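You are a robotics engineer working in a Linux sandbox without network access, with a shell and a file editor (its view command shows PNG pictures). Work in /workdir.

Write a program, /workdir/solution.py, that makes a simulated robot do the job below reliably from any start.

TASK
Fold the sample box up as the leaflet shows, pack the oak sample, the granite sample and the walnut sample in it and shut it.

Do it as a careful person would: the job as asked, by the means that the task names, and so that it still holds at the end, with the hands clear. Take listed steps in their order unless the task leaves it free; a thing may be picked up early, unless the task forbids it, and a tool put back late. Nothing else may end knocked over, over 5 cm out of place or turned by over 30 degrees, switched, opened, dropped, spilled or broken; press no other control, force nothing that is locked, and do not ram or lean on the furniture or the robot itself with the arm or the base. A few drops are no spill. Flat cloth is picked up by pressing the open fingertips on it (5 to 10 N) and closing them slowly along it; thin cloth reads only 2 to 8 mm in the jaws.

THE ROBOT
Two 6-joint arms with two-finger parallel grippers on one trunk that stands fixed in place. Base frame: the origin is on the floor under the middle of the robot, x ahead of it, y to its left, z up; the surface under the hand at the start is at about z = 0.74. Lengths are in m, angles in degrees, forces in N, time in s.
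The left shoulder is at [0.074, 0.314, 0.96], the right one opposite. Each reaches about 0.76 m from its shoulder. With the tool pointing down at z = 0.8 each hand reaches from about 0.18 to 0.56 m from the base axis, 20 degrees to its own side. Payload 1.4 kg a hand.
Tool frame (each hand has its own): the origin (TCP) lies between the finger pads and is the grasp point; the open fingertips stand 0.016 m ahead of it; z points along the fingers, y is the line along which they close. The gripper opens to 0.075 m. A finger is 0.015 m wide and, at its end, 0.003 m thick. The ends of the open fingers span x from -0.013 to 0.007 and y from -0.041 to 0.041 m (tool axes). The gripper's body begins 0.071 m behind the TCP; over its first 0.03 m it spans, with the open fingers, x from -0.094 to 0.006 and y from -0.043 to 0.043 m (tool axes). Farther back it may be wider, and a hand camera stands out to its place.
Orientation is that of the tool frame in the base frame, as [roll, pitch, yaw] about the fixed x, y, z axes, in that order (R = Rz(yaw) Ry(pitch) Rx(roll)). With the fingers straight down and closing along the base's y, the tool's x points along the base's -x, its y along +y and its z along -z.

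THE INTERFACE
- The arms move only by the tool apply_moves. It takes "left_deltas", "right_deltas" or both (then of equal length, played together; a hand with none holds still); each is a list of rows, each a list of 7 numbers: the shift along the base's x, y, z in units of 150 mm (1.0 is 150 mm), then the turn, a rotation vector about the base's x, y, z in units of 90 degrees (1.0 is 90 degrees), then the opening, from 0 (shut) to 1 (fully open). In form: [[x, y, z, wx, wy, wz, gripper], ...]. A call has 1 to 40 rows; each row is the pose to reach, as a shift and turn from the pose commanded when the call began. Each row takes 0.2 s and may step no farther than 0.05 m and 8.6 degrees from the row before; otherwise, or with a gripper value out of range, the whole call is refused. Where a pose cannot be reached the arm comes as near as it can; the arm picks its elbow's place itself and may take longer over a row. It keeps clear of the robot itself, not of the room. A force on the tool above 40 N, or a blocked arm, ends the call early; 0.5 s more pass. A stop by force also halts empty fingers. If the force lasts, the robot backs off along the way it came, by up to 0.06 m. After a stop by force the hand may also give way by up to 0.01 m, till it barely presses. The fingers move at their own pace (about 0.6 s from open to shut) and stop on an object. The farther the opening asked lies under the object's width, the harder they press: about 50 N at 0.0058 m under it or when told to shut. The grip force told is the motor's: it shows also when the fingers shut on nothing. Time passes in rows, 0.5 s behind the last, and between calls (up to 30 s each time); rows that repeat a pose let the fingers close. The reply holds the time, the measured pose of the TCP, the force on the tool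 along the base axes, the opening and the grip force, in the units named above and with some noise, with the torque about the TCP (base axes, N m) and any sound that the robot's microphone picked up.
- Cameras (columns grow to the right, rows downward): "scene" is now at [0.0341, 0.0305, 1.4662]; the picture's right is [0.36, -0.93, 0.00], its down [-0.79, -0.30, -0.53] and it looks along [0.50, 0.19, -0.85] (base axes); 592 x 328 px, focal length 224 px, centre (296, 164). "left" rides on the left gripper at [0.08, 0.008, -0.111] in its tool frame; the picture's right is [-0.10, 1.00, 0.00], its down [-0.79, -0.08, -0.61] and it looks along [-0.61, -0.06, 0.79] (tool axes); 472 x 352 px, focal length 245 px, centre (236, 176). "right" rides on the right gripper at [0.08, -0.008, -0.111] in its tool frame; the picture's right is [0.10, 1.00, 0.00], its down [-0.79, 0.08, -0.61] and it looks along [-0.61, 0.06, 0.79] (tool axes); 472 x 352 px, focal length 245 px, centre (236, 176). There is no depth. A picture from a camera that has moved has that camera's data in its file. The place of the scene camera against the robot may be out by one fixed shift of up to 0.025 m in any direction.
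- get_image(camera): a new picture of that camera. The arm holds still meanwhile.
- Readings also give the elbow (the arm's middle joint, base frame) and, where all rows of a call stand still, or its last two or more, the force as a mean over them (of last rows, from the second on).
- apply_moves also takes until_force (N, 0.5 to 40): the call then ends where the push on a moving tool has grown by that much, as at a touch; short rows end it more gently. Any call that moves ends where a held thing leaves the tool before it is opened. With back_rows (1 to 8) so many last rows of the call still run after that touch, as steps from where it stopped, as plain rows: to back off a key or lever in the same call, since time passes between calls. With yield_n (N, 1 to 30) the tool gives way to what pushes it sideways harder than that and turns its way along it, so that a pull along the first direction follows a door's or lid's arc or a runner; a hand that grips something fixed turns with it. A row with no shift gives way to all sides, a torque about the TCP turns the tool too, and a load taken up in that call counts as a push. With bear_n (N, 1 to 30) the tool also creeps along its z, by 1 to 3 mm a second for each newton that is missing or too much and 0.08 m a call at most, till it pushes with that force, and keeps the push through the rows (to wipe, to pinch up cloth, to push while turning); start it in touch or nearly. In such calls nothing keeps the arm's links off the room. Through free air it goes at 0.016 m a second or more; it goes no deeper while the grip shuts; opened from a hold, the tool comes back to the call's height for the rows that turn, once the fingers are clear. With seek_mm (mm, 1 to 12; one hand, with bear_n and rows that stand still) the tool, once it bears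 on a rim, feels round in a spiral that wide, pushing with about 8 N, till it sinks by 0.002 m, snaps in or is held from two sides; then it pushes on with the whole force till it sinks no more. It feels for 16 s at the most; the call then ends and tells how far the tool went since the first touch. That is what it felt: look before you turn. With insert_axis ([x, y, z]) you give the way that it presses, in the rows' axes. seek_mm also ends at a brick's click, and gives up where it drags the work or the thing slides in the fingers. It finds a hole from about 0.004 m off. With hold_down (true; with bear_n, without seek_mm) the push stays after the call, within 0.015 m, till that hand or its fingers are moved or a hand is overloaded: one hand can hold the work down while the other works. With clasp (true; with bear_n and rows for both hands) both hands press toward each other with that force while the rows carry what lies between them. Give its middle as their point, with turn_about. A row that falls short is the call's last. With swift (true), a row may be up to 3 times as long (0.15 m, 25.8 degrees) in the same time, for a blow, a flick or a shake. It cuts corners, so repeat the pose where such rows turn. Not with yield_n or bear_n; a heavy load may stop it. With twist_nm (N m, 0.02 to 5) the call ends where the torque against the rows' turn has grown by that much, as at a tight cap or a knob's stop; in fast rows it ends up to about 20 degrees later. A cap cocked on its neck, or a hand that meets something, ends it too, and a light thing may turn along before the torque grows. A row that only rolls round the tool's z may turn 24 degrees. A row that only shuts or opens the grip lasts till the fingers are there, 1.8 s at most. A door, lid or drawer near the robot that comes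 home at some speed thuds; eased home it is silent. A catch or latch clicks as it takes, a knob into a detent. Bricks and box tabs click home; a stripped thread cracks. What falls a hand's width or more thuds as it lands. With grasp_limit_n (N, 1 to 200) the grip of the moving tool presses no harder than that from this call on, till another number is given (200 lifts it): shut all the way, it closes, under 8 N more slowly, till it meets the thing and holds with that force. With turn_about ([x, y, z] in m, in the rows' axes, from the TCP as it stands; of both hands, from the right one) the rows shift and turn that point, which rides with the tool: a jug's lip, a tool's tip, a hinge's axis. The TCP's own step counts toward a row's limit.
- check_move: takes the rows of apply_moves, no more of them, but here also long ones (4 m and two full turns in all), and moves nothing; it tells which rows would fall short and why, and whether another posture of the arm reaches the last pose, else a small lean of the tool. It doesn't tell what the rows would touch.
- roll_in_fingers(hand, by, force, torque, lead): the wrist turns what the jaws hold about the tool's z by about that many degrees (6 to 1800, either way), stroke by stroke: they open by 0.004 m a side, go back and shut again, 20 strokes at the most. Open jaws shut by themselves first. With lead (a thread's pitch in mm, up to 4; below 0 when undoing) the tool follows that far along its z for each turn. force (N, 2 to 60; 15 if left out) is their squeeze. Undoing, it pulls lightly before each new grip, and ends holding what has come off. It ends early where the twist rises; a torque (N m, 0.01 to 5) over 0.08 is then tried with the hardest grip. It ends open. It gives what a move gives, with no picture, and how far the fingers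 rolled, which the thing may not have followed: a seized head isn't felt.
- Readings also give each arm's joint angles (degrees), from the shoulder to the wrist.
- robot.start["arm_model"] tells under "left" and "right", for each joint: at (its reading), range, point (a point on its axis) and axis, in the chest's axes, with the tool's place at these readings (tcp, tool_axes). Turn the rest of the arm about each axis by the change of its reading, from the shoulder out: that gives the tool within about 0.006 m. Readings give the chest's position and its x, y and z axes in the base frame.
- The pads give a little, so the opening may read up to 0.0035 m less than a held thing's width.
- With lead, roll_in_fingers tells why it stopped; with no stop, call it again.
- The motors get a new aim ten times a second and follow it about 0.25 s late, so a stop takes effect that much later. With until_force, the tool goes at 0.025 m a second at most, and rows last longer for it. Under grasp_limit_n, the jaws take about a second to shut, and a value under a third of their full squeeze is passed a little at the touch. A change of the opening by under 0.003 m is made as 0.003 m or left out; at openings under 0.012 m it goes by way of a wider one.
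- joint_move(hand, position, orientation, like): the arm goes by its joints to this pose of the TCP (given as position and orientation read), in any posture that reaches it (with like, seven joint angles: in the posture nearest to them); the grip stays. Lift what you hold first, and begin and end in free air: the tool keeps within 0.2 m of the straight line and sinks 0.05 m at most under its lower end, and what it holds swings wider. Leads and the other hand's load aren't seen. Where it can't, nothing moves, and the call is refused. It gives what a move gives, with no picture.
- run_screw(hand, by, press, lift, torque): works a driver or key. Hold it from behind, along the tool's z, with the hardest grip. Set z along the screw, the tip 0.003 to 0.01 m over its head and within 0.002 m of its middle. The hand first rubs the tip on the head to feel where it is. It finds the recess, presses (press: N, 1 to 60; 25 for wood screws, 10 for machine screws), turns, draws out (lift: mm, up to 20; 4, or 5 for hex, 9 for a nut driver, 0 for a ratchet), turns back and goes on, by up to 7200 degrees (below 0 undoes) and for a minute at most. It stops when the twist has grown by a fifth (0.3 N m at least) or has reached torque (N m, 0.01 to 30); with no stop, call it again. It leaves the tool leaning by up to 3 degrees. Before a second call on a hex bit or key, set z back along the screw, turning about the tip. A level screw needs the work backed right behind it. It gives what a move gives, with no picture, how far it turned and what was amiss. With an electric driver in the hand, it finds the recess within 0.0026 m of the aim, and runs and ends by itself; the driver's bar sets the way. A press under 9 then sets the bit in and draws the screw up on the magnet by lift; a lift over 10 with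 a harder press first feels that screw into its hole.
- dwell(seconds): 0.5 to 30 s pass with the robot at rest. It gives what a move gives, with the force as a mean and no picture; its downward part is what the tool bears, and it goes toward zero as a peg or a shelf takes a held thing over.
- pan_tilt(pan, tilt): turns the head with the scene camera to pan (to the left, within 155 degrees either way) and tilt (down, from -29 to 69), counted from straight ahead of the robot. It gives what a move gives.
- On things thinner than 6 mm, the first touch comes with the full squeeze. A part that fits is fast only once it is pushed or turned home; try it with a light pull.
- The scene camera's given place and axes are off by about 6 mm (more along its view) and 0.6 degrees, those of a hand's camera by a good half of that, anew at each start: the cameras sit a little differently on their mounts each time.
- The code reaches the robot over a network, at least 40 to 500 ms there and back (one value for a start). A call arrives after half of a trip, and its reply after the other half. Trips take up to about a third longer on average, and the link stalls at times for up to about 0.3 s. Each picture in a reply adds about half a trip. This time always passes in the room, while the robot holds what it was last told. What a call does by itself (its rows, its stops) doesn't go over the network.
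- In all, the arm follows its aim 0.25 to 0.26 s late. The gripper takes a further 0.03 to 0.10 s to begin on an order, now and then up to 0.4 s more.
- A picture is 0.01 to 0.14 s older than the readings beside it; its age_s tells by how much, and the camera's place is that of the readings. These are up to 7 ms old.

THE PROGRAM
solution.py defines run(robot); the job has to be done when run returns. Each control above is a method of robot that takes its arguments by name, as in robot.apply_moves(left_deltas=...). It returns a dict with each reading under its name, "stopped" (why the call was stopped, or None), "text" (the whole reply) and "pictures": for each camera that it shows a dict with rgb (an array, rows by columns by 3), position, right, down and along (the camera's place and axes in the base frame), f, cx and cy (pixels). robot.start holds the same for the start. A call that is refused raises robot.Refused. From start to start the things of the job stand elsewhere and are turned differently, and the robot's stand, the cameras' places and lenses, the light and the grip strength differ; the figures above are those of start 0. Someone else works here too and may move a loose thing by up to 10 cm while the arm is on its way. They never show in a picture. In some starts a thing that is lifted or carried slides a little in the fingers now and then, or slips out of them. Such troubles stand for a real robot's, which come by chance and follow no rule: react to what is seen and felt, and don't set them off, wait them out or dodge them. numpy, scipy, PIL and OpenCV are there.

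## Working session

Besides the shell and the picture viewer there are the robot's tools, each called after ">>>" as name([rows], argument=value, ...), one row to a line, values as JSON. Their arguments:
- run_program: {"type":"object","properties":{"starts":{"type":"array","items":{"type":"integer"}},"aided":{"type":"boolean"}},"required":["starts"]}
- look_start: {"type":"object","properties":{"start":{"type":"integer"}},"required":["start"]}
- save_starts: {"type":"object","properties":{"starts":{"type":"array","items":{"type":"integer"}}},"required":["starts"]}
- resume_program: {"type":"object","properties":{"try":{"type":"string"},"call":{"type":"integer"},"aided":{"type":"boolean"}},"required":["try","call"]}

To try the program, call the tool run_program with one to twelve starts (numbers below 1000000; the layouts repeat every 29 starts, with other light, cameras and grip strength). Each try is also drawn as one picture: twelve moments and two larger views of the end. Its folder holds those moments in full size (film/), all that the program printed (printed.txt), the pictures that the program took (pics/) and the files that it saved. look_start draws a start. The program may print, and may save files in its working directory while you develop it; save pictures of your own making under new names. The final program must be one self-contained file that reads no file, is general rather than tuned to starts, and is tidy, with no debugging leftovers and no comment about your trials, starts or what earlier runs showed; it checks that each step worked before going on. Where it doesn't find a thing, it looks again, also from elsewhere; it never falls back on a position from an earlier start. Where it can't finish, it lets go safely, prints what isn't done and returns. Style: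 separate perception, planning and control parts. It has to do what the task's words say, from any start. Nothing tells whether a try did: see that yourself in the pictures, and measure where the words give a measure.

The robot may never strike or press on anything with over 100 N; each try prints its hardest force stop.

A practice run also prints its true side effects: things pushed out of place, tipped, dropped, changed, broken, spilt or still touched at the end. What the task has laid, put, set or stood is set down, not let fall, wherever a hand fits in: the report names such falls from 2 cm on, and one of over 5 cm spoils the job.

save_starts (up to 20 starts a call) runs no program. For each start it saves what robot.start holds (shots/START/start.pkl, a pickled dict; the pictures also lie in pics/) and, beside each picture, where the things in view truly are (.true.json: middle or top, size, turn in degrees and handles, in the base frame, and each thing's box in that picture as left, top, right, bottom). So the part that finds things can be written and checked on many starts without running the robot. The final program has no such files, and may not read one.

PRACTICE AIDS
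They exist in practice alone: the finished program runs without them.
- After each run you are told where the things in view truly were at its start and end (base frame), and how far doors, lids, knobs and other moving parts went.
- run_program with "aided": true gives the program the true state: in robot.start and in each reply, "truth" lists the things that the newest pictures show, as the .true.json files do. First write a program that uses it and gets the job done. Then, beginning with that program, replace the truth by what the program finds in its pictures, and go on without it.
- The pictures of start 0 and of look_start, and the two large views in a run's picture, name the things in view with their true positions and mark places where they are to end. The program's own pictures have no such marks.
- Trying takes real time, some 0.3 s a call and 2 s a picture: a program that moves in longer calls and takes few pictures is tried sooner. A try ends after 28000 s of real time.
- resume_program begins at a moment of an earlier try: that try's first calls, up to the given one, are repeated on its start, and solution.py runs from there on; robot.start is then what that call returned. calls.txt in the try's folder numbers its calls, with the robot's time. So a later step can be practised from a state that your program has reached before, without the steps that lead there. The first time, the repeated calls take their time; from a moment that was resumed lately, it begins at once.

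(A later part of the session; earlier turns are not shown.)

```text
truly, at the end (base frame, m): walnut sample middle [0.409, -0.203, 0.752], turned 178.0 degrees; sample box wall top middle [0.351, -0.278, 0.791], turned to 88.4 degrees (shut 90.0, open 0.0); sample box front wall middle [0.351, -0.282, 0.766], turned to 89.4 degrees (shut 90.0, open 0.0); sample box inner wall middle [0.351, -0.275, 0.767], turned to 90.7 degrees (shut 90.0, open 0.0); sample box lid flap middle [0.351, -0.27, 0.767], turned to 85.7 degrees (shut 90.0, open 0.0); orange work t-shirt middle [0.337, 0.073, 0.751], its own corners (two of the hem, then the upper outer ends) [[0.292, 0.23, 0.749], [0.384, 0.23, 0.75], [0.437, 0.128, 0.75], [0.236, 0.128, 0.75]], the middle of its top edge [0.337, 0.256, 0.742], 28% lying open; sample box left side middle [0.249, -0.205, 0.766], turned to 89.7 degrees (shut 90.0, open 0.0); sample box left lid wing middle [0.255, -0.201, 0.77], turned to 93.3 degrees (shut 90.0, open 0.0); sample box lid middle [0.351, -0.198, 0.789], turned to 94.0 degrees (shut 90.0, open 0.0); sample box right lid wing middle [0.448, -0.2, 0.77], turned to 91.5 degrees (shut 90.0, open 0.0); sample box right side middle [0.453, -0.205, 0.766], turned to 89.7 degrees (shut 90.0, open 0.0); sample board middle [0.532, 0.088, 0.744], turned -179.0 degrees; sample box back wall middle [0.351, -0.127, 0.766], turned to 87.5 degrees (shut 90.0, open 0.0)
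truly, parts that move: sample box left front ear turns from 90 (shut) to 0 (open) degrees: -0 at the start, -9.6 to 162 on the way, 89.6 at the end; sample box inner wall turns from 90 (shut) to 0 (open) degrees: -0 at the start, -0.4 to 109.3 on the way, 90.7 at the end; sample box wall top turns from 90 (shut) to 0 (open) degrees: -0 at the start, -0.3 to 98.2 on the way, 88.4 at the end; sample box front wall turns from 90 (shut) to 0 (open) degrees: -0 at the start, -0 to 90.9 on the way, 89.4 at the end; sample box left side turns from 90 (shut) to 0 (open) degrees: 0 at the start, 0 to 94.8 on the way, 89.7 at the end; sample box right front ear turns from 90 (shut) to 0 (open) degrees: -0 at the start, -9.1 to 164.6 on the way, 89.6 at the end; sample box right side turns from 90 (shut) to 0 (open) degrees: 0 at the start, 0 to 93 on the way, 89.7 at the end; sample box left back ear turns from 90 (shut) to 0 (open) degrees: 0 at the start, -9.8 to 160.1 on the way, 89.4 at the end
[319] says: heard: click, click
[671] DONE
0@0 1@27 2@126 3@211 4@279 5@328 6@343 7@387 8@404 9@552 10@567 11@600 12@625 13@650 1944s

start 139: the program ran to its end; ended at 1518 s after 661 calls; force stops 0; side effects: none; picture: runs/100_start139/film.png
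truly, at the start (base frame, m): sample box middle [0.447, -0.277, 0.741], turned -89.0 degrees; oak sample middle [0.541, 0.181, 0.758], turned 179.0 degrees; sample box inside top [0.449, -0.277, 0.743], turned -89.0 degrees; granite sample middle [0.539, 0.075, 0.758], turned 179.0 degrees; walnut sample middle [0.538, -0.031, 0.758], turned 179.0 degrees; sample box wall top middle [0.318, -0.279, 0.741], turned to -0.0 degrees (shut 90.0, open 0.0); sample box inner wall middle [0.291, -0.28, 0.741], turned to -0.0 degrees (shut 90.0, open 0.0); sample box front wall middle [0.346, -0.279, 0.741], turned to -0.0 degrees (shut 90.0, open 0.0); sample box left front ear middle [0.343, -0.153, 0.741], turned to -0.0 degrees (shut 90.0, open 0.0); sample box left side middle [0.445, -0.151, 0.741], turned to 0.0 degrees (shut 90.0, open 0.0); sample box right front ear middle [0.347, -0.405, 0.741], turned to -0.0 degrees (shut 90.0, open 0.0); sample box right side middle [0.45, -0.403, 0.741], turned to 0.0 degrees (shut 90.0, open 0.0); sample box back wall middle [0.549, -0.275, 0.741], turned to -0.0 degrees (shut 90.0, open 0.0); sample box leaflet middle [0.704, 0.46, 0.875], turned -90.0 degrees; sample box left back ear middle [0.546, -0.149, 0.741], turned to 0.0 degrees (shut 90.0, open 0.0); sample box right back ear middle [0.55, -0.401, 0.741], turned to 0.0 degrees (shut 90.0, open 0.0)
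truly, at the end (base frame, m): walnut sample middle [0.29, -0.153, 0.752], turned 178.0 degrees; orange work t-shirt middle [0.337, 0.123, 0.751], its own corners (two of the hem, then the upper outer ends) [[0.292, 0.28, 0.749], [0.384, 0.28, 0.75], [0.437, 0.178, 0.75], [0.236, 0.178, 0.75]], the middle of its top edge [0.337, 0.306, 0.742], 28% lying open; sample box wall top middle [0.347, -0.23, 0.791], turned to 88.8 degrees (shut 90.0, open 0.0); sample box front wall middle [0.347, -0.233, 0.766], turned to 89.4 degrees (shut 90.0, open 0.0); sample box inner wall middle [0.347, -0.226, 0.767], turned to 90.3 degrees (shut 90.0, open 0.0); sample box lid flap middle [0.347, -0.222, 0.768], turned to 86.1 degrees (shut 90.0, open 0.0); sample box lid middle [0.348, -0.149, 0.789], turned to 93.6 degrees (shut 90.0, open 0.0); sample box left side middle [0.247, -0.155, 0.766], turned to 89.7 degrees (shut 90.0, open 0.0); sample box left lid wing middle [0.251, -0.15, 0.77], turned to 90.0 degrees (shut 90.0, open 0.0); sample box right lid wing middle [0.445, -0.153, 0.77], turned to 90.5 degrees (shut 90.0, open 0.0); sample box right side middle [0.45, -0.158, 0.766], turned to 89.9 degrees (shut 90.0, open 0.0); sample board middle [0.539, 0.074, 0.744], turned 179.0 degrees
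truly, parts that move: sample box wall top turns from 90 (shut) to 0 (open) degrees: -0 at the start, -0 to 98.3 on the way, 88.8 at the end; sample box inner wall turns from 90 (shut) to 0 (open) degrees: -0 at the start, -0 to 109.6 on the way, 90.3 at the end; sample box front wall turns from 90 (shut) to 0 (open) degrees: -0 at the start, -0.6 to 90.8 on the way, 89.4 at the end; sample box left front ear turns from 90 (shut) to 0 (open) degrees: -0 at the start, -9.5 to 161.3 on the way, 89.6 at the end; sample box left side turns from 90 (shut) to 0 (open) degrees: 0 at the start, 0 to 94.1 on the way, 89.7 at the end; sample box right front ear turns from 90 (shut) to 0 (open) degrees: -0 at the start, -9.3 to 163.5 on the way, 89.6 at the end; sample box right side turns from 90 (shut) to 0 (open) degrees: 0 at the start, 0 to 92.6 on the way, 89.9 at the end; sample box back wall turns from 90 (shut) to 0 (open) degrees: -0 at the start, -0.2 to 90.5 on the way, 87.5 at the end
[332] says: heard: click, click
[661] DONE
0@0 1@27 2@126 3@210 4@278 5@327 6@342 7@386 8@403 9@550 10@565 11@590 12@615 13@640 1862s

start 141: the program ran to its end; ended at 981 s after 526 calls; force stops 3, the hardest at 40 N; side effects: none; picture: runs/100_start141/film.png
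truly, at the start (base frame, m): sample box middle [0.43, -0.274, 0.741], turned -84.0 degrees; oak sample middle [0.564, 0.184, 0.758], turned 178.0 degrees; sample box inside top [0.432, -0.274, 0.743], turned -84.0 degrees; granite sample middle [0.561, 0.078, 0.758], turned 178.0 degrees; walnut sample middle [0.557, -0.027, 0.758], turned 178.0 degrees; sample box front wall middle [0.329, -0.284, 0.741], turned to -0.0 degrees (shut 90.0, open 0.0); sample box wall top middle [0.302, -0.287, 0.741], turned to -0.0 degrees (shut 90.0, open 0.0); sample box left front ear middle [0.316, -0.159, 0.741], turned to -0.0 degrees (shut 90.0, open 0.0); sample box inner wall middle [0.274, -0.29, 0.741], turned to -0.0 degrees (shut 90.0, open 0.0); sample box left side middle [0.417, -0.148, 0.741], turned to 0.0 degrees (shut 90.0, open 0.0); sample box right front ear middle [0.341, -0.41, 0.741], turned to -0.0 degrees (shut 90.0, open 0.0); sample box right side middle [0.443, -0.399, 0.741], turned to 0.0 degrees (shut 90.0, open 0.0); sample box back wall middle [0.531, -0.264, 0.741], turned to -0.0 degrees (shut 90.0, open 0.0); sample box left back ear middle [0.518, -0.138, 0.741], turned to 0.0 degrees (shut 90.0, open 0.0); orange work t-shirt middle [0.337, 0.123, 0.751], its own corners (two of the hem, then the upper outer ends) [[0.292, 0.28, 0.749], [0.384, 0.28, 0.75], [0.437, 0.178, 0.75], [0.236, 0.178, 0.75]], the middle of its top edge [0.337, 0.306, 0.742], 28% lying open; sample box lid middle [0.626, -0.254, 0.741], turned to 0.0 degrees (shut 90.0, open 0.0)
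truly, at the end (base frame, m): sample box middle [0.616, -0.437, 0.742], turned 12.0 degrees; oak sample middle [0.564, 0.184, 0.758], turned 178.0 degrees; sample box inside top [0.616, -0.436, 0.743], turned 12.0 degrees; granite sample middle [0.561, 0.078, 0.758], turned 178.0 degrees; walnut sample middle [0.557, -0.027, 0.758], turned 178.0 degrees; sample box left back ear middle [0.496, -0.36, 0.766], turned to 1.9 degrees (shut 90.0, open 0.0); sample box left side middle [0.516, -0.458, 0.766], turned to 89.2 degrees (shut 90.0, open 0.0); sample box back wall middle [0.595, -0.338, 0.742], turned to -0.0 degrees (shut 90.0, open 0.0); sample box left lid wing middle [0.461, -0.265, 0.742], turned to 0.1 degrees (shut 90.0, open 0.0); sample box lid middle [0.575, -0.244, 0.742], turned to 0.0 degrees (shut 90.0, open 0.0); sample box wall top middle [0.631, -0.509, 0.791], turned to 89.5 degrees (shut 90.0, open 0.0); sample box right back ear middle [0.7, -0.317, 0.766], turned to -9.7 degrees (shut 90.0, open 0.0); sample box left front ear middle [0.56, -0.524, 0.766], turned to 89.6 degrees (shut 90.0, open 0.0); sample box inner wall middle [0.63, -0.506, 0.766], turned to 89.7 degrees (shut 90.0, open 0.0); sample box front wall middle [0.632, -0.513, 0.766], turned to 89.4 degrees (shut 90.0, open 0.0); sample box right side middle [0.716, -0.416, 0.766], turned to 89.2 degrees (shut 90.0, open 0.0)
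truly, parts that move: sample box front wall turns from 90 (shut) to 0 (open) degrees: -0 at the start, -0.4 to 90.7 on the way, 89.4 at the end; sample box wall top turns from 90 (shut) to 0 (open) degrees: -0 at the start, -0 to 98 on the way, 89.5 at the end; sample box left front ear turns from 90 (shut) to 0 (open) degrees: -0 at the start, -6.7 to 159.5 on the way, 89.6 at the end; sample box inner wall turns from 90 (shut) to 0 (open) degrees: -0 at the start, -0 to 108 on the way, 89.7 at the end; sample box left side turns from 90 (shut) to 0 (open) degrees: 0 at the start, 0 to 102 on the way, 89.2 at the end; sample box right front ear turns from 90 (shut) to 0 (open) degrees: -0 at the start, -9.8 to 169.4 on the way, 89.6 at the end; sample box right side turns from 90 (shut) to 0 (open) degrees: 0 at the start, 0 to 134.8 on the way, 89.2 at the end; sample box back wall turns from 90 (shut) to 0 (open) degrees: -0 at the start, -3.5 to 0.7 on the way, -0 at the end
[69] says: stopped in row 7 (right hand): the force on the tool passed its limit at 40 N (the readings are from after the stop); the commanded pose is now the measured one
[86] says: stopped in row 13 (right hand): the force on the tool passed its limit at 40 N (the readings are from after the stop); the commanded pose is now the measured one
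[202] says: stopped in row 2 (right hand): the force on the tool passed its limit at 40 N (the readings are from after the stop); the commanded pose is now the measured one
[231] says: stopped in row 20 (right hand): the held thing left the tool; the commanded pose is now the measured one
[414] says: stopped in row 15 (right hand): the held thing left the tool; the commanded pose is now the measured one
[415] says: stopped in row 3 (left hand): the arm was blocked; the commanded pose is now the measured one
[437] says: heard: click, click
[509] TROUBLE an ear does not stay in ['fold_ears:1974']
[519] TROUBLE the right hand cannot get there ['fold_ears:1964', 'slide_to:1892', 'work:1836', 'approach:1812', 'choose:1674']
[526] TROUBLE the right hand cannot get there ['fold_ears:1964', 'slide_to:1892', 'work:1836', 'approach:1812', 'choose:1674']
[526] GAVE UP in 6 the right hand cannot get there
0@0 1@27 2@172 3@286 4@388 5@446 6@461 1248s
```

```bash
cd /workdir; sed -n '/STEP 3/,$p' runs/100_start141/log.txt | grep -v "track\|hover\|check:" | cut -c1-150 | awk '/STEP 4/{f=1} f' | head -90
```

```text
[388] STEP 4 rolling over the front wall 898s
[394]     r tip [  26 -107   22] err [-3 -2  0] [0 0 0] F [1 0 2] w49/50 
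[395]     r tip [  26 -106   22] err [-3 -1  0] [0 0 0] F [ 0 -2  3] w2/0 
[396]     r tip [  56 -136   23] err [-2  0  0] [0 0 0] F [ 1 -5 -1] w2/0 
[397]     r tip [  56 -133   20] err [-2  2 -2] [0 0 0] F [ 0 -2 -1] w50/50 
[398]     r tip [  57 -132   82] err [-1  3  0] [0 0 0] F [ 0  0 -2] w50/50 
[404] look at 0.389 -0.379 88 off [-2.  -0.9] -0.0 t0
[408]     l tip [259   4   2] err [ 3  4 -2] [ 1 -1  0] F [ 4  5 17] w0/0 
[412]     r tip [-130    6   -3] err [9 4 1] [ 1 -2 -1] F [-8 -2 -3] w75/75 
[413]     r tip [-97   3  34] err [ 1  5 -4] [1 0 0] F [-1  3  2] w30/30 
[414] says: stopped in row 15 (right hand): the held thing left the tool; the commanded pose is now the measured one
[415] says: stopped in row 3 (left hand): the arm was blocked; the commanded pose is now the measured one
[418]     r tip [-127   14   94] err [-2  4  0] [1 0 0] F [ 0  3 -2] w33/33 
[425] look at 0.390 -0.394 89 off [-1.1 -1.4] 0.4 t0 FR 45/0 TO 39/43
[429]     r tip [-175    2   63] err [ 0 -1  1] [0 0 0] F [-1  0  3] w60/60 
[430]     before r tip [-73   6  60] err [ 5  3 -2] [ 1 -1  0] F [-5 -3  0] w57/56
[432]     r tip [-79   2  61] err [ 0 -2 -1] [0 1 0] F [-3  0  0] w57/56 
[433]     before r tip [-65   3  51] err [-2 -1 -1] [0 1 0] F [-5 -4  4] w44/44
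[433]     r tip [-65   3  51] err [-2 -1 -1] [0 1 0] F [-5 -4  4] w44/44 
[434]     before r tip [-62   6  12] err [ 3 -4  0] [-1 -1  0] F [0 0 7] w29/31
[435]     r tip [-63  10   9] err [ 1  0 -3] [0 0 0] F [ 0 -3  6] w29/31 
[436]     r tip [-69  13  10] err [ 5  3 -2] [ 0 -1 -1] F [2 4 4] w9/0 
[437] says: heard: click, click
[437]     r tip [-71  13   8] err [ 6  3 -6] [-2 -5 -1] F [-8  1 20] w13/0 
[438]     r tip [-70  12  17] err [5 2 4] [ 0 -2 -1] F [3 4 1] w9/0 
[439]     r tip [-74   9  17] err [ 2 -1  5] [-1 -1  0] F [3 4 2] w44/44 
[440]     r tip [-67  18  71] err [ 2  1 -1] [ 0 -1  0] F [-1  0 -1] w44/44 
[446] look at 0.389 -0.390 90 off [ 0.3 -1.2] 0.8 t0 FR 90/43 TO 90/80 IN 90/99 S+ 88/89 FE+ 87/90 S- 90/89
[446] STEP 5 locking the front wall 1054s
[450]     r tip [-73   3  55] err [-1  1  1] [0 0 0] F [ 1 -1  2] w0/0 
[451]     r tip [-73   4  53] err [ 0  2 -1] [0 0 0] F [1 0 9] w0/0 
[452]     r tip [-72   4  51] err [ 1  2 -3] [0 0 0] F [ 0 -1 16] w0/0 
[453]     r tip [-71   6  49] err [ 1  3 -5] [1 0 0] F [-1  0 23] w0/0 
[454]     r tip [-70   9  45] err [ 2  6 -9] [ 1 -1  0] F [-2 -3 29] w0/0 
[455]     r tip [-73   4  95] err [0 1 1] [0 0 0] F [ 0  0 -2] w0/0 
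[461] look at 0.388 -0.391 90 off [-0.4 -2.5] 0.6 t0 FR 91/90 TO 90/90 IN 90/90
[461] STEP 6 folding in the back ears 1090s
[465]     r tip [122 130  27] err [-1  0  1] [0 0 0] F [-1  1  3] w4/4 
[466]     r tip [38 94 30] err [-5  0  3] [-1  1 -1] F [ 1 -2 -1] w19/19 
[467]     r tip [89 90 80] err [-1  0  2] [0 0 0] F [-1  3 -1] w45/45 
[473] look at 0.441 -0.403 96 off [ 0.1 -1.8] 0.3 t0 BE+ 2/2
[477]     r tip [124 122  27] err [-1 -1  0] [0 0 0] F [-2 -1  3] w4/4 
[478]     r tip [35 93 29] err [-6 -2  2] [ 0  2 -1] F [ 0 -3 -2] w16/16 
[479]     r tip [88 89 78] err [-2  0  1] [0 0 0] F [-1  1 -2] w45/45 
[485] look at 0.498 -0.416 101 off [ 0.7 -2. ] 0.4 t0 FE+ 86/90 FE- 85/90
[489]     r tip [124 123  27] err [-1  0  1] [0 0 0] F [0 0 1] w4/4 
[490]     r tip [34 96 30] err [-7 -1  3] [0 1 0] F [ 0 -3 -2] w13/13 
[491]     r tip [88 91 80] err [-1  2  3] [0 0 0] F [-1  1 -2] w45/45 
[497] look at 0.555 -0.426 103 off [ 0.8 -2. ] 0.3 t0 FE+ 84/90 FE- 85/90
[501]     r tip [125 124  28] err [0 0 1] [0 0 0] F [-1 -1  2] w4/4 
[502]     r tip [35 99 28] err [-5  0  0] [ 0  1 -1] F [-1 -3 -1] w11/10 
[503]     r tip [90 91 78] err [0 1 0] [0 0 0] F [ 0  2 -3] w46/45 
[509] look at 0.609 -0.440 102 off [ 0.9 -2.5] -0.0 t0 FE+ 84/90 FE- 84/90
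[509] TROUBLE an ear does not stay in ['fold_ears:1974']
[519] look at 0.611 -0.441 102 off [ 2.9 -2.8] 0.3 t0 FE+ 85/90 FE- 84/90
[519] TROUBLE the right hand cannot get there ['fold_ears:1964', 'slide_to:1892', 'work:1836', 'approach:1812', 'choose:1674']
[526] look at 0.611 -0.440 102 off [ 2.7 -2.5] 0.3 t0 FE+ 85/90 FE- 84/90
[526] TROUBLE the right hand cannot get there ['fold_ears:1964', 'slide_to:1892', 'work:1836', 'approach:1812', 'choose:1674']
[526] GAVE UP in 6 the right hand cannot get there
[526] {'apply_moves': [278, 1092.5], 'pan_tilt': [2, 2.9], 'get_image': [131, 75.2], 'check_move': [115, 43.2]}
```

```bash
cd /workdir; ls; wc -l prog/*.py; cat mk.sh
```

```text
__pycache__
dbg.py
exp
last.sh
mk.sh
mont.py
pics
prog
prog_074
prog_083
prog_085
prog_092
prog_099
resume.pkl
rs.sh
runs
shots
solution.py
src
start0
tab.py
v
   294 prog/p1_geo.py
   413 prog/p2_see.py
   110 prog/p3_samples.py
   624 prog/p4_plan.py
   277 prog/p5_ctl.py
   490 prog/p6_job.py
  2208 total
#!/bin/bash
# mk.sh [final | python lines appended after the practice layer]
cd /workdir
if [ "$1" = final ]; then cat prog/p*.py > solution.py; else cat prog/p*.py dbg.py > solution.py; for l in "$@"; do if [ -f "$l" ]; then cat "$l"; else echo "$l"; fi >> solution.py; done; fi
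python3 -m py_compile solution.py
```

```bash
cd /workdir; cat prog/p5_ctl.py
```

```text
# ---------------------------------------------------------------------------------------------
# Control
# ---------------------------------------------------------------------------------------------

STIFFNESS = np.array([80, 80, 80, 11, 11, 10])
FRICTION_LAG = np.radians([0.3, 0.7, 0.5, 0.4, 0.55, 0.45])
MOST_GIVE = 90
Row = namedtuple('Row', 'command aim q way')


class Halted(Trouble):
    """A move has ended early."""


def bridge(command, row):
    """The rows that lead from a command to a row, none of them too long."""
    count = int(np.ceil(max(1, *np.divide(apart(row.command, command), (48, 8.4)))))
    return [row._replace(command=blend(command, row.command, (k + 1) / count)) for k in range(count)]


class Arm:
    """Turns aims into commands that allow for the arm's offsets, softness and friction."""

    def __init__(self, name, start):
        self.name = name
        chest = from_axes(start['chest position'], start['chest axes'])
        self.nominal = self.chain = Chain(start['arm_model'][name], chest)
        self.mount, self.bias, self.squeeze, self.adrift = None, np.zeros(6), HARDEST, False
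        self.read(start)
        self.last = Row(self.told, Aim(self.T, self.width), self.q, np.zeros(6))

    def read(self, reply):
        def reading(name):
            return np.array(reply[f'{self.name}_{name}'])

        R = Rotation.from_euler('xyz', reading('orientation'), degrees=True).as_matrix()
        self.told = pose(reading('position'), R)
        self.load = np.r_[reading('ft_force'), reading('wrist_torque')]
        self.width = 1000 * float(reading('gripper_width'))
        self.q = self.nominal.solve(self.told, np.radians(reading('joint angles'))[JOINTS])[0]
        self.T, self.J, self.joints = self.chain.forward(self.q)

    def laden(self):
        """Whether the jaws are shut on something as wide as a sample."""
        return bool(self.last.aim.width == 0 and abs(self.width - SAMPLE_SIZE[1]) < 6)

    def held_up(self):
        """How far the tool has stayed above its aim."""
        return 1000 * (self.T - self.last.aim.T)[2, 3]

    def correct(self, offsets):
        self.chain, self.mount = self.nominal.corrected(offsets), nudge(offsets[12:])
        self.T, self.J, self.joints = self.chain.forward(self.q)
        aim = self.last.aim._replace(T=self.chain.forward(self.last.q)[0])
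        self.last = self.last._replace(aim=aim)

    def lose_track(self, stopped):
        """Starts anew from the readings, after a move that has not gone as commanded."""
        sprung = self.nominal.forward(self.q - self.J.T @ self.load / STIFFNESS)[0]
        self.last = Row(self.told if stopped else sprung, Aim(self.T, self.last.aim.width), self.q,
                        self.last.way)
        self.adrift = True

    def rejoin(self, rows):
        """After a stop, the way back to rows that were meant to be played."""
        self.last = self.last._replace(command=self.told)
        return bridge(self.told, rows[0]) + rows[1:]

    def regain_track(self):
        """At rest in free air, tells the true command from how far the tool is off its aim."""
        wanted, command = self.nominal.forward(self.last.q)[0], self.last.command
        R = self.told[:3, :3] @ wanted[:3, :3].T @ command[:3, :3]
        command = pose(command[:3, 3] + self.told[:3, 3] - wanted[:3, 3], R)
        self.last, self.adrift = self.last._replace(command=command), False

    def bend(self, aim, q):
        """How far the joints give under an aim's load."""
        return self.chain.forward(q)[1].T @ np.r_[aim.force, aim.torque] / STIFFNESS

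    def bearable(self, aims):
        """Eases the loads of a stroke that would end with its command far beyond the tool."""
        q = self.chain.solve(aims[-1].T, self.last.q)[0]
        give = apart(self.chain.forward(q + self.bend(aims[-1], q))[0], aims[-1].T)[0]
        return [loaded(aim, MOST_GIVE / max(give, MOST_GIVE)) for aim in aims]

    def rows_to(self, before, aim, q):
        way = np.clip(before.way + 3 * (q - before.q) / FRICTION_LAG, -1, 1)
        joints = q + self.bias + way * FRICTION_LAG + self.bend(aim, q)
        command = self.nominal.forward(np.clip(joints, *(self.chain.range + [0.005, -0.005]).T))[0]
        return bridge(before.command, Row(command, aim, q, way))

    def straight_rows(self, aims, step, after=None):
        rows = [after or self.last]
        for aim in aims:
            start = rows[-1].aim
            sizes = (*apart(aim.T, start.T), np.linalg.norm(aim.force - start.force))
            count = int(np.ceil(max(1, *np.divide(sizes, (step, min(7, 0.4 * step + 2), 6))) - 1e-6))
            for s in np.arange(1, count + 1) / count:
                between = Aim(blend(start.T, aim.T, s),
                              *(a + s * (b - a) for a, b in zip(start[1:], aim[1:])))
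                q, reached = self.chain.solve(between.T, rows[-1].q)
                if not reached:
                    raise Halted(f'the {self.name} hand cannot follow its path')
                rows += self.rows_to(rows[-1], between, q)
        return rows[1:]

    def swing_rows(self, aim, after):
        goal, reached = self.chain.search(aim.T, after.q)
        if not reached:
            raise Halted(f'the {self.name} hand cannot get there')
        way = [self.chain.forward(q)[0] for q in np.linspace(after.q, goal, 9)]
        pace = np.max([np.divide(apart(A, B), (44, 7.6)) for A, B in zip(way, way[1:])])
        count, rows = int(8 * pace) + 1, [after]
        for s in np.arange(1, count + 1) / count:
            q, width = after.q + s * (goal - after.q), ramp(s, [0.2, 0.8], [after.aim.width, aim.width])
            rows += self.rows_to(rows[-1], Aim(self.chain.forward(q)[0], width), q)
        return rows[1:]

    def route_rows(self, aim, height):
        """The way to an aim on which the fingertips pass everything so high over the table."""
        self.bias = np.zeros(6)
        rows = self.straight_rows([aloft(self.chain, self.last.q, self.last.aim, height)], 40)
        rows += self.swing_rows(aloft(self.chain, rows[-1].q, aim, height), rows[-1])
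        return rows + self.straight_rows([aim], 15, rows[-1])

    def trim(self):
        """At rest in free air, learns how far the arm is still off its aim."""
        self.bias = self.bias + self.last.q - self.q

    def deltas(self, rows):
        sent, turned, out = self.last.command, np.zeros(3), []
        for row in rows:
            short = unspin(row.command[:3, :3] @ sent[:3, :3].T)
            long = short - 2 * np.pi * unit(short + 1e-9)
            turned = min((short, long), key=lambda way: np.linalg.norm(way - turned))
            out.append(np.r_[(row.command - sent)[:3, 3] / 0.15, turned / (np.pi / 2),
                             np.clip(row.aim.width / OPEN, 0, 1)].tolist())
        return out


class Rig:
    """The robot's two arms, its cameras and its microphone."""

    def __init__(self, robot):
        self.robot = robot
        self.arms = self.left, self.right = Arm('left', robot.start), Arm('right', robot.start)
        self.greys, self.head_error, self.sounds = {}, None, ''

    def call(self, control, **arguments):
        try:
            reply = getattr(self.robot, control)(**arguments)
        except self.robot.Refused as refusal:
            raise Halted(str(refusal)) from None
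        if 'left_position' in reply:
            for arm in self.arms:
                arm.read(reply)
        self.sounds += ''.join(line for line in reply['text'].splitlines() if 'heard' in line)
        return reply

    def picture(self, arm=None):
        """A picture from the camera on an arm, or from the one on the head."""
        camera = arm.name if arm else 'scene'
        picture = Picture(self.call('get_image', camera=camera)['pictures'][camera],
                          self.greys.get(camera))
        self.greys[camera] = picture.grey
        if arm:
            picture.q, picture.mount = arm.q, inverse(arm.told) @ picture.T
            picture.T = arm.T @ picture.mount @ (np.eye(4) if arm.mount is None else arm.mount)
        elif self.head_error is None:
            picture.spread = np.array([15] * 3 + [0.5] * 3)
        else:
            picture.correct(self.head_error)
        for other in self.arms:
            hulls = hand_hulls(other.T, other.width) + [apply(other.T, LOAD)] * other.laden()
            for hull in hulls + ([] if other is arm else link_hulls(other.T, other.joints)):
                picture.cover(picture.free, hull, 0, 8 if other.mount is None else 3)
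        return picture

    def play(self, rows, hold=1, squeeze=HARDEST):
        """Plays rows for one arm or both, and holds the last one."""
        count = max(map(len, rows.values())) + hold
        rows = {arm: own + own[-1:] * (count - len(own)) for arm, own in rows.items()}
        for first in range(0, count, 40):
            part = {arm: own[first:first + 40] for arm, own in rows.items()}
            arguments = {f'{arm.name}_deltas': arm.deltas(own) for arm, own in part.items()}
            if any(arm.squeeze != squeeze for arm in part):
                arguments['grasp_limit_n'] = squeeze
            reply = self.call('apply_moves', **arguments)
            for arm, own in part.items():
                arm.last, arm.squeeze = own[-1], squeeze
            if reply['stopped']:
                return self.recover(reply, {arm: own[first:] for arm, own in rows.items()}, squeeze)
            for arm in part:
                if f'{arm.name} hand out of reach' in reply['text']:
                    arm.lose_track(False)
                    raise Halted('a hand has fallen short')

    def recover(self, reply, rows, squeeze):
        """A stop slackens both arms. The idle one takes up its hold again, and the other goes on
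        if all that has happened is that its half-open jaws have lost touch with a flap."""
        number = int((re.findall(r'in row (\d+)', reply['text']) or [40])[0])
        rows = {arm: own[min(number, len(own)) - 1:] for arm, own in rows.items()}
        idle = {arm: arm.rejoin([arm.last]) for arm in self.arms if arm not in rows}
        if 'left the tool' in reply['stopped'] and any(own[0].aim.width for own in rows.values()):
            return self.play({**idle, **{arm: arm.rejoin(rows[arm]) for arm in rows}}, 0, squeeze)
        for arm in rows:
            arm.last = rows[arm][0]
            arm.lose_track(True)
        if idle:
            self.play(idle)
        raise Halted(reply['stopped'])

    def move(self, paths, step=25, hold=1, squeeze=HARDEST):
        rows = {arm: arm.straight_rows(arm.bearable(aims), step) for arm, aims in paths.items()}
        self.play(rows, hold, squeeze)

    def clear(self, arm, plan, height):
        """Whether the robot finds that a plan's commands keep clear of its body and its other arm."""
        rows = arm.route_rows(plan[0].aims[0], height)
        some = list(np.linspace(0, len(rows) - 1, 8))
        for stroke in plan:
            rows += arm.straight_rows([loaded(aim, 1.25) for aim in stroke.aims], 40, rows[-1])
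            some.append(len(rows) - 1)
        some += list(np.linspace(some[7], some[-1], 40 - len(some)))
        deltas = arm.deltas([rows[i] for i in sorted(set(map(round, some)))])
        return 'fall short' not in self.call('check_move', **{f'{arm.name}_deltas': deltas})['text']

    def choose(self, arm, plans, height=0):
        """The first plan that the arm can get to and carry out."""
        for plan in plans:
            if within_reach(arm.chain, arm.last.q, plan) and self.clear(arm, plan, height):
                return plan
        raise Trouble(f'the {arm.name} hand cannot get there')

    def perform(self, arm, plan):
        for stroke in plan:
            if stroke.aims:
                self.move({arm: stroke.aims}, stroke.step, stroke.hold, stroke.squeeze)
            if stroke.exact:
                self.insist(arm)
            if stroke.firm and arm.held_up() < -12:
                raise Halted('what the hand presses on gives way')

    def perform_together(self, plans):
        for strokes in zip(*plans.values()):
            self.move({arm: stroke.aims for arm, stroke in zip(plans, strokes) if stroke.aims}, 10, 2)

    def insist(self, arm):
        """Pushes and presses harder till the tool is at its aim, or deeper."""
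        for tries in (3, 2, 1, 0):
            aim = arm.last.aim
            miss = np.minimum(1000 * (aim.T - arm.T)[:3, 3], [np.inf, np.inf, 0])
            force = aim.force + [0.4, 0.4, 1.2] * miss
            if not tries or np.linalg.norm(miss) < 3.5 or np.linalg.norm(force) > 28:
                break
            self.move({arm: [aim._replace(force=force)]}, hold=2, squeeze=arm.squeeze)
        if np.linalg.norm(miss) > 12:
            raise Halted('the hand is held up')

    def travel(self, arm, aim, height=0):
        self.play({arm: arm.route_rows(aim, height)}, 1 + 2 * arm.adrift)
        if arm.adrift:
            arm.regain_track()
            self.move({arm: [aim]})

    def park(self, arm, height):
        if apart(arm.last.aim.T, PARK[arm.name])[0] > 20:
            self.travel(arm, Aim(PARK[arm.name], arm.last.aim.width), height)

    def back_off(self, arm):
        """Opens the jaws a little and draws the hand out upward."""
        T, width = arm.last.aim.T, min(arm.width + 20, OPEN)
        self.move({arm: [Aim(T, width)]}, hold=3)
        ways = (Aim(tilted(arm.chain, up(T, 55), deg), width) for deg in (0, 8, -8, 16, 24))
        self.perform(arm, self.choose(arm, ([Stroke([way], 12)] for way in ways)))
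```

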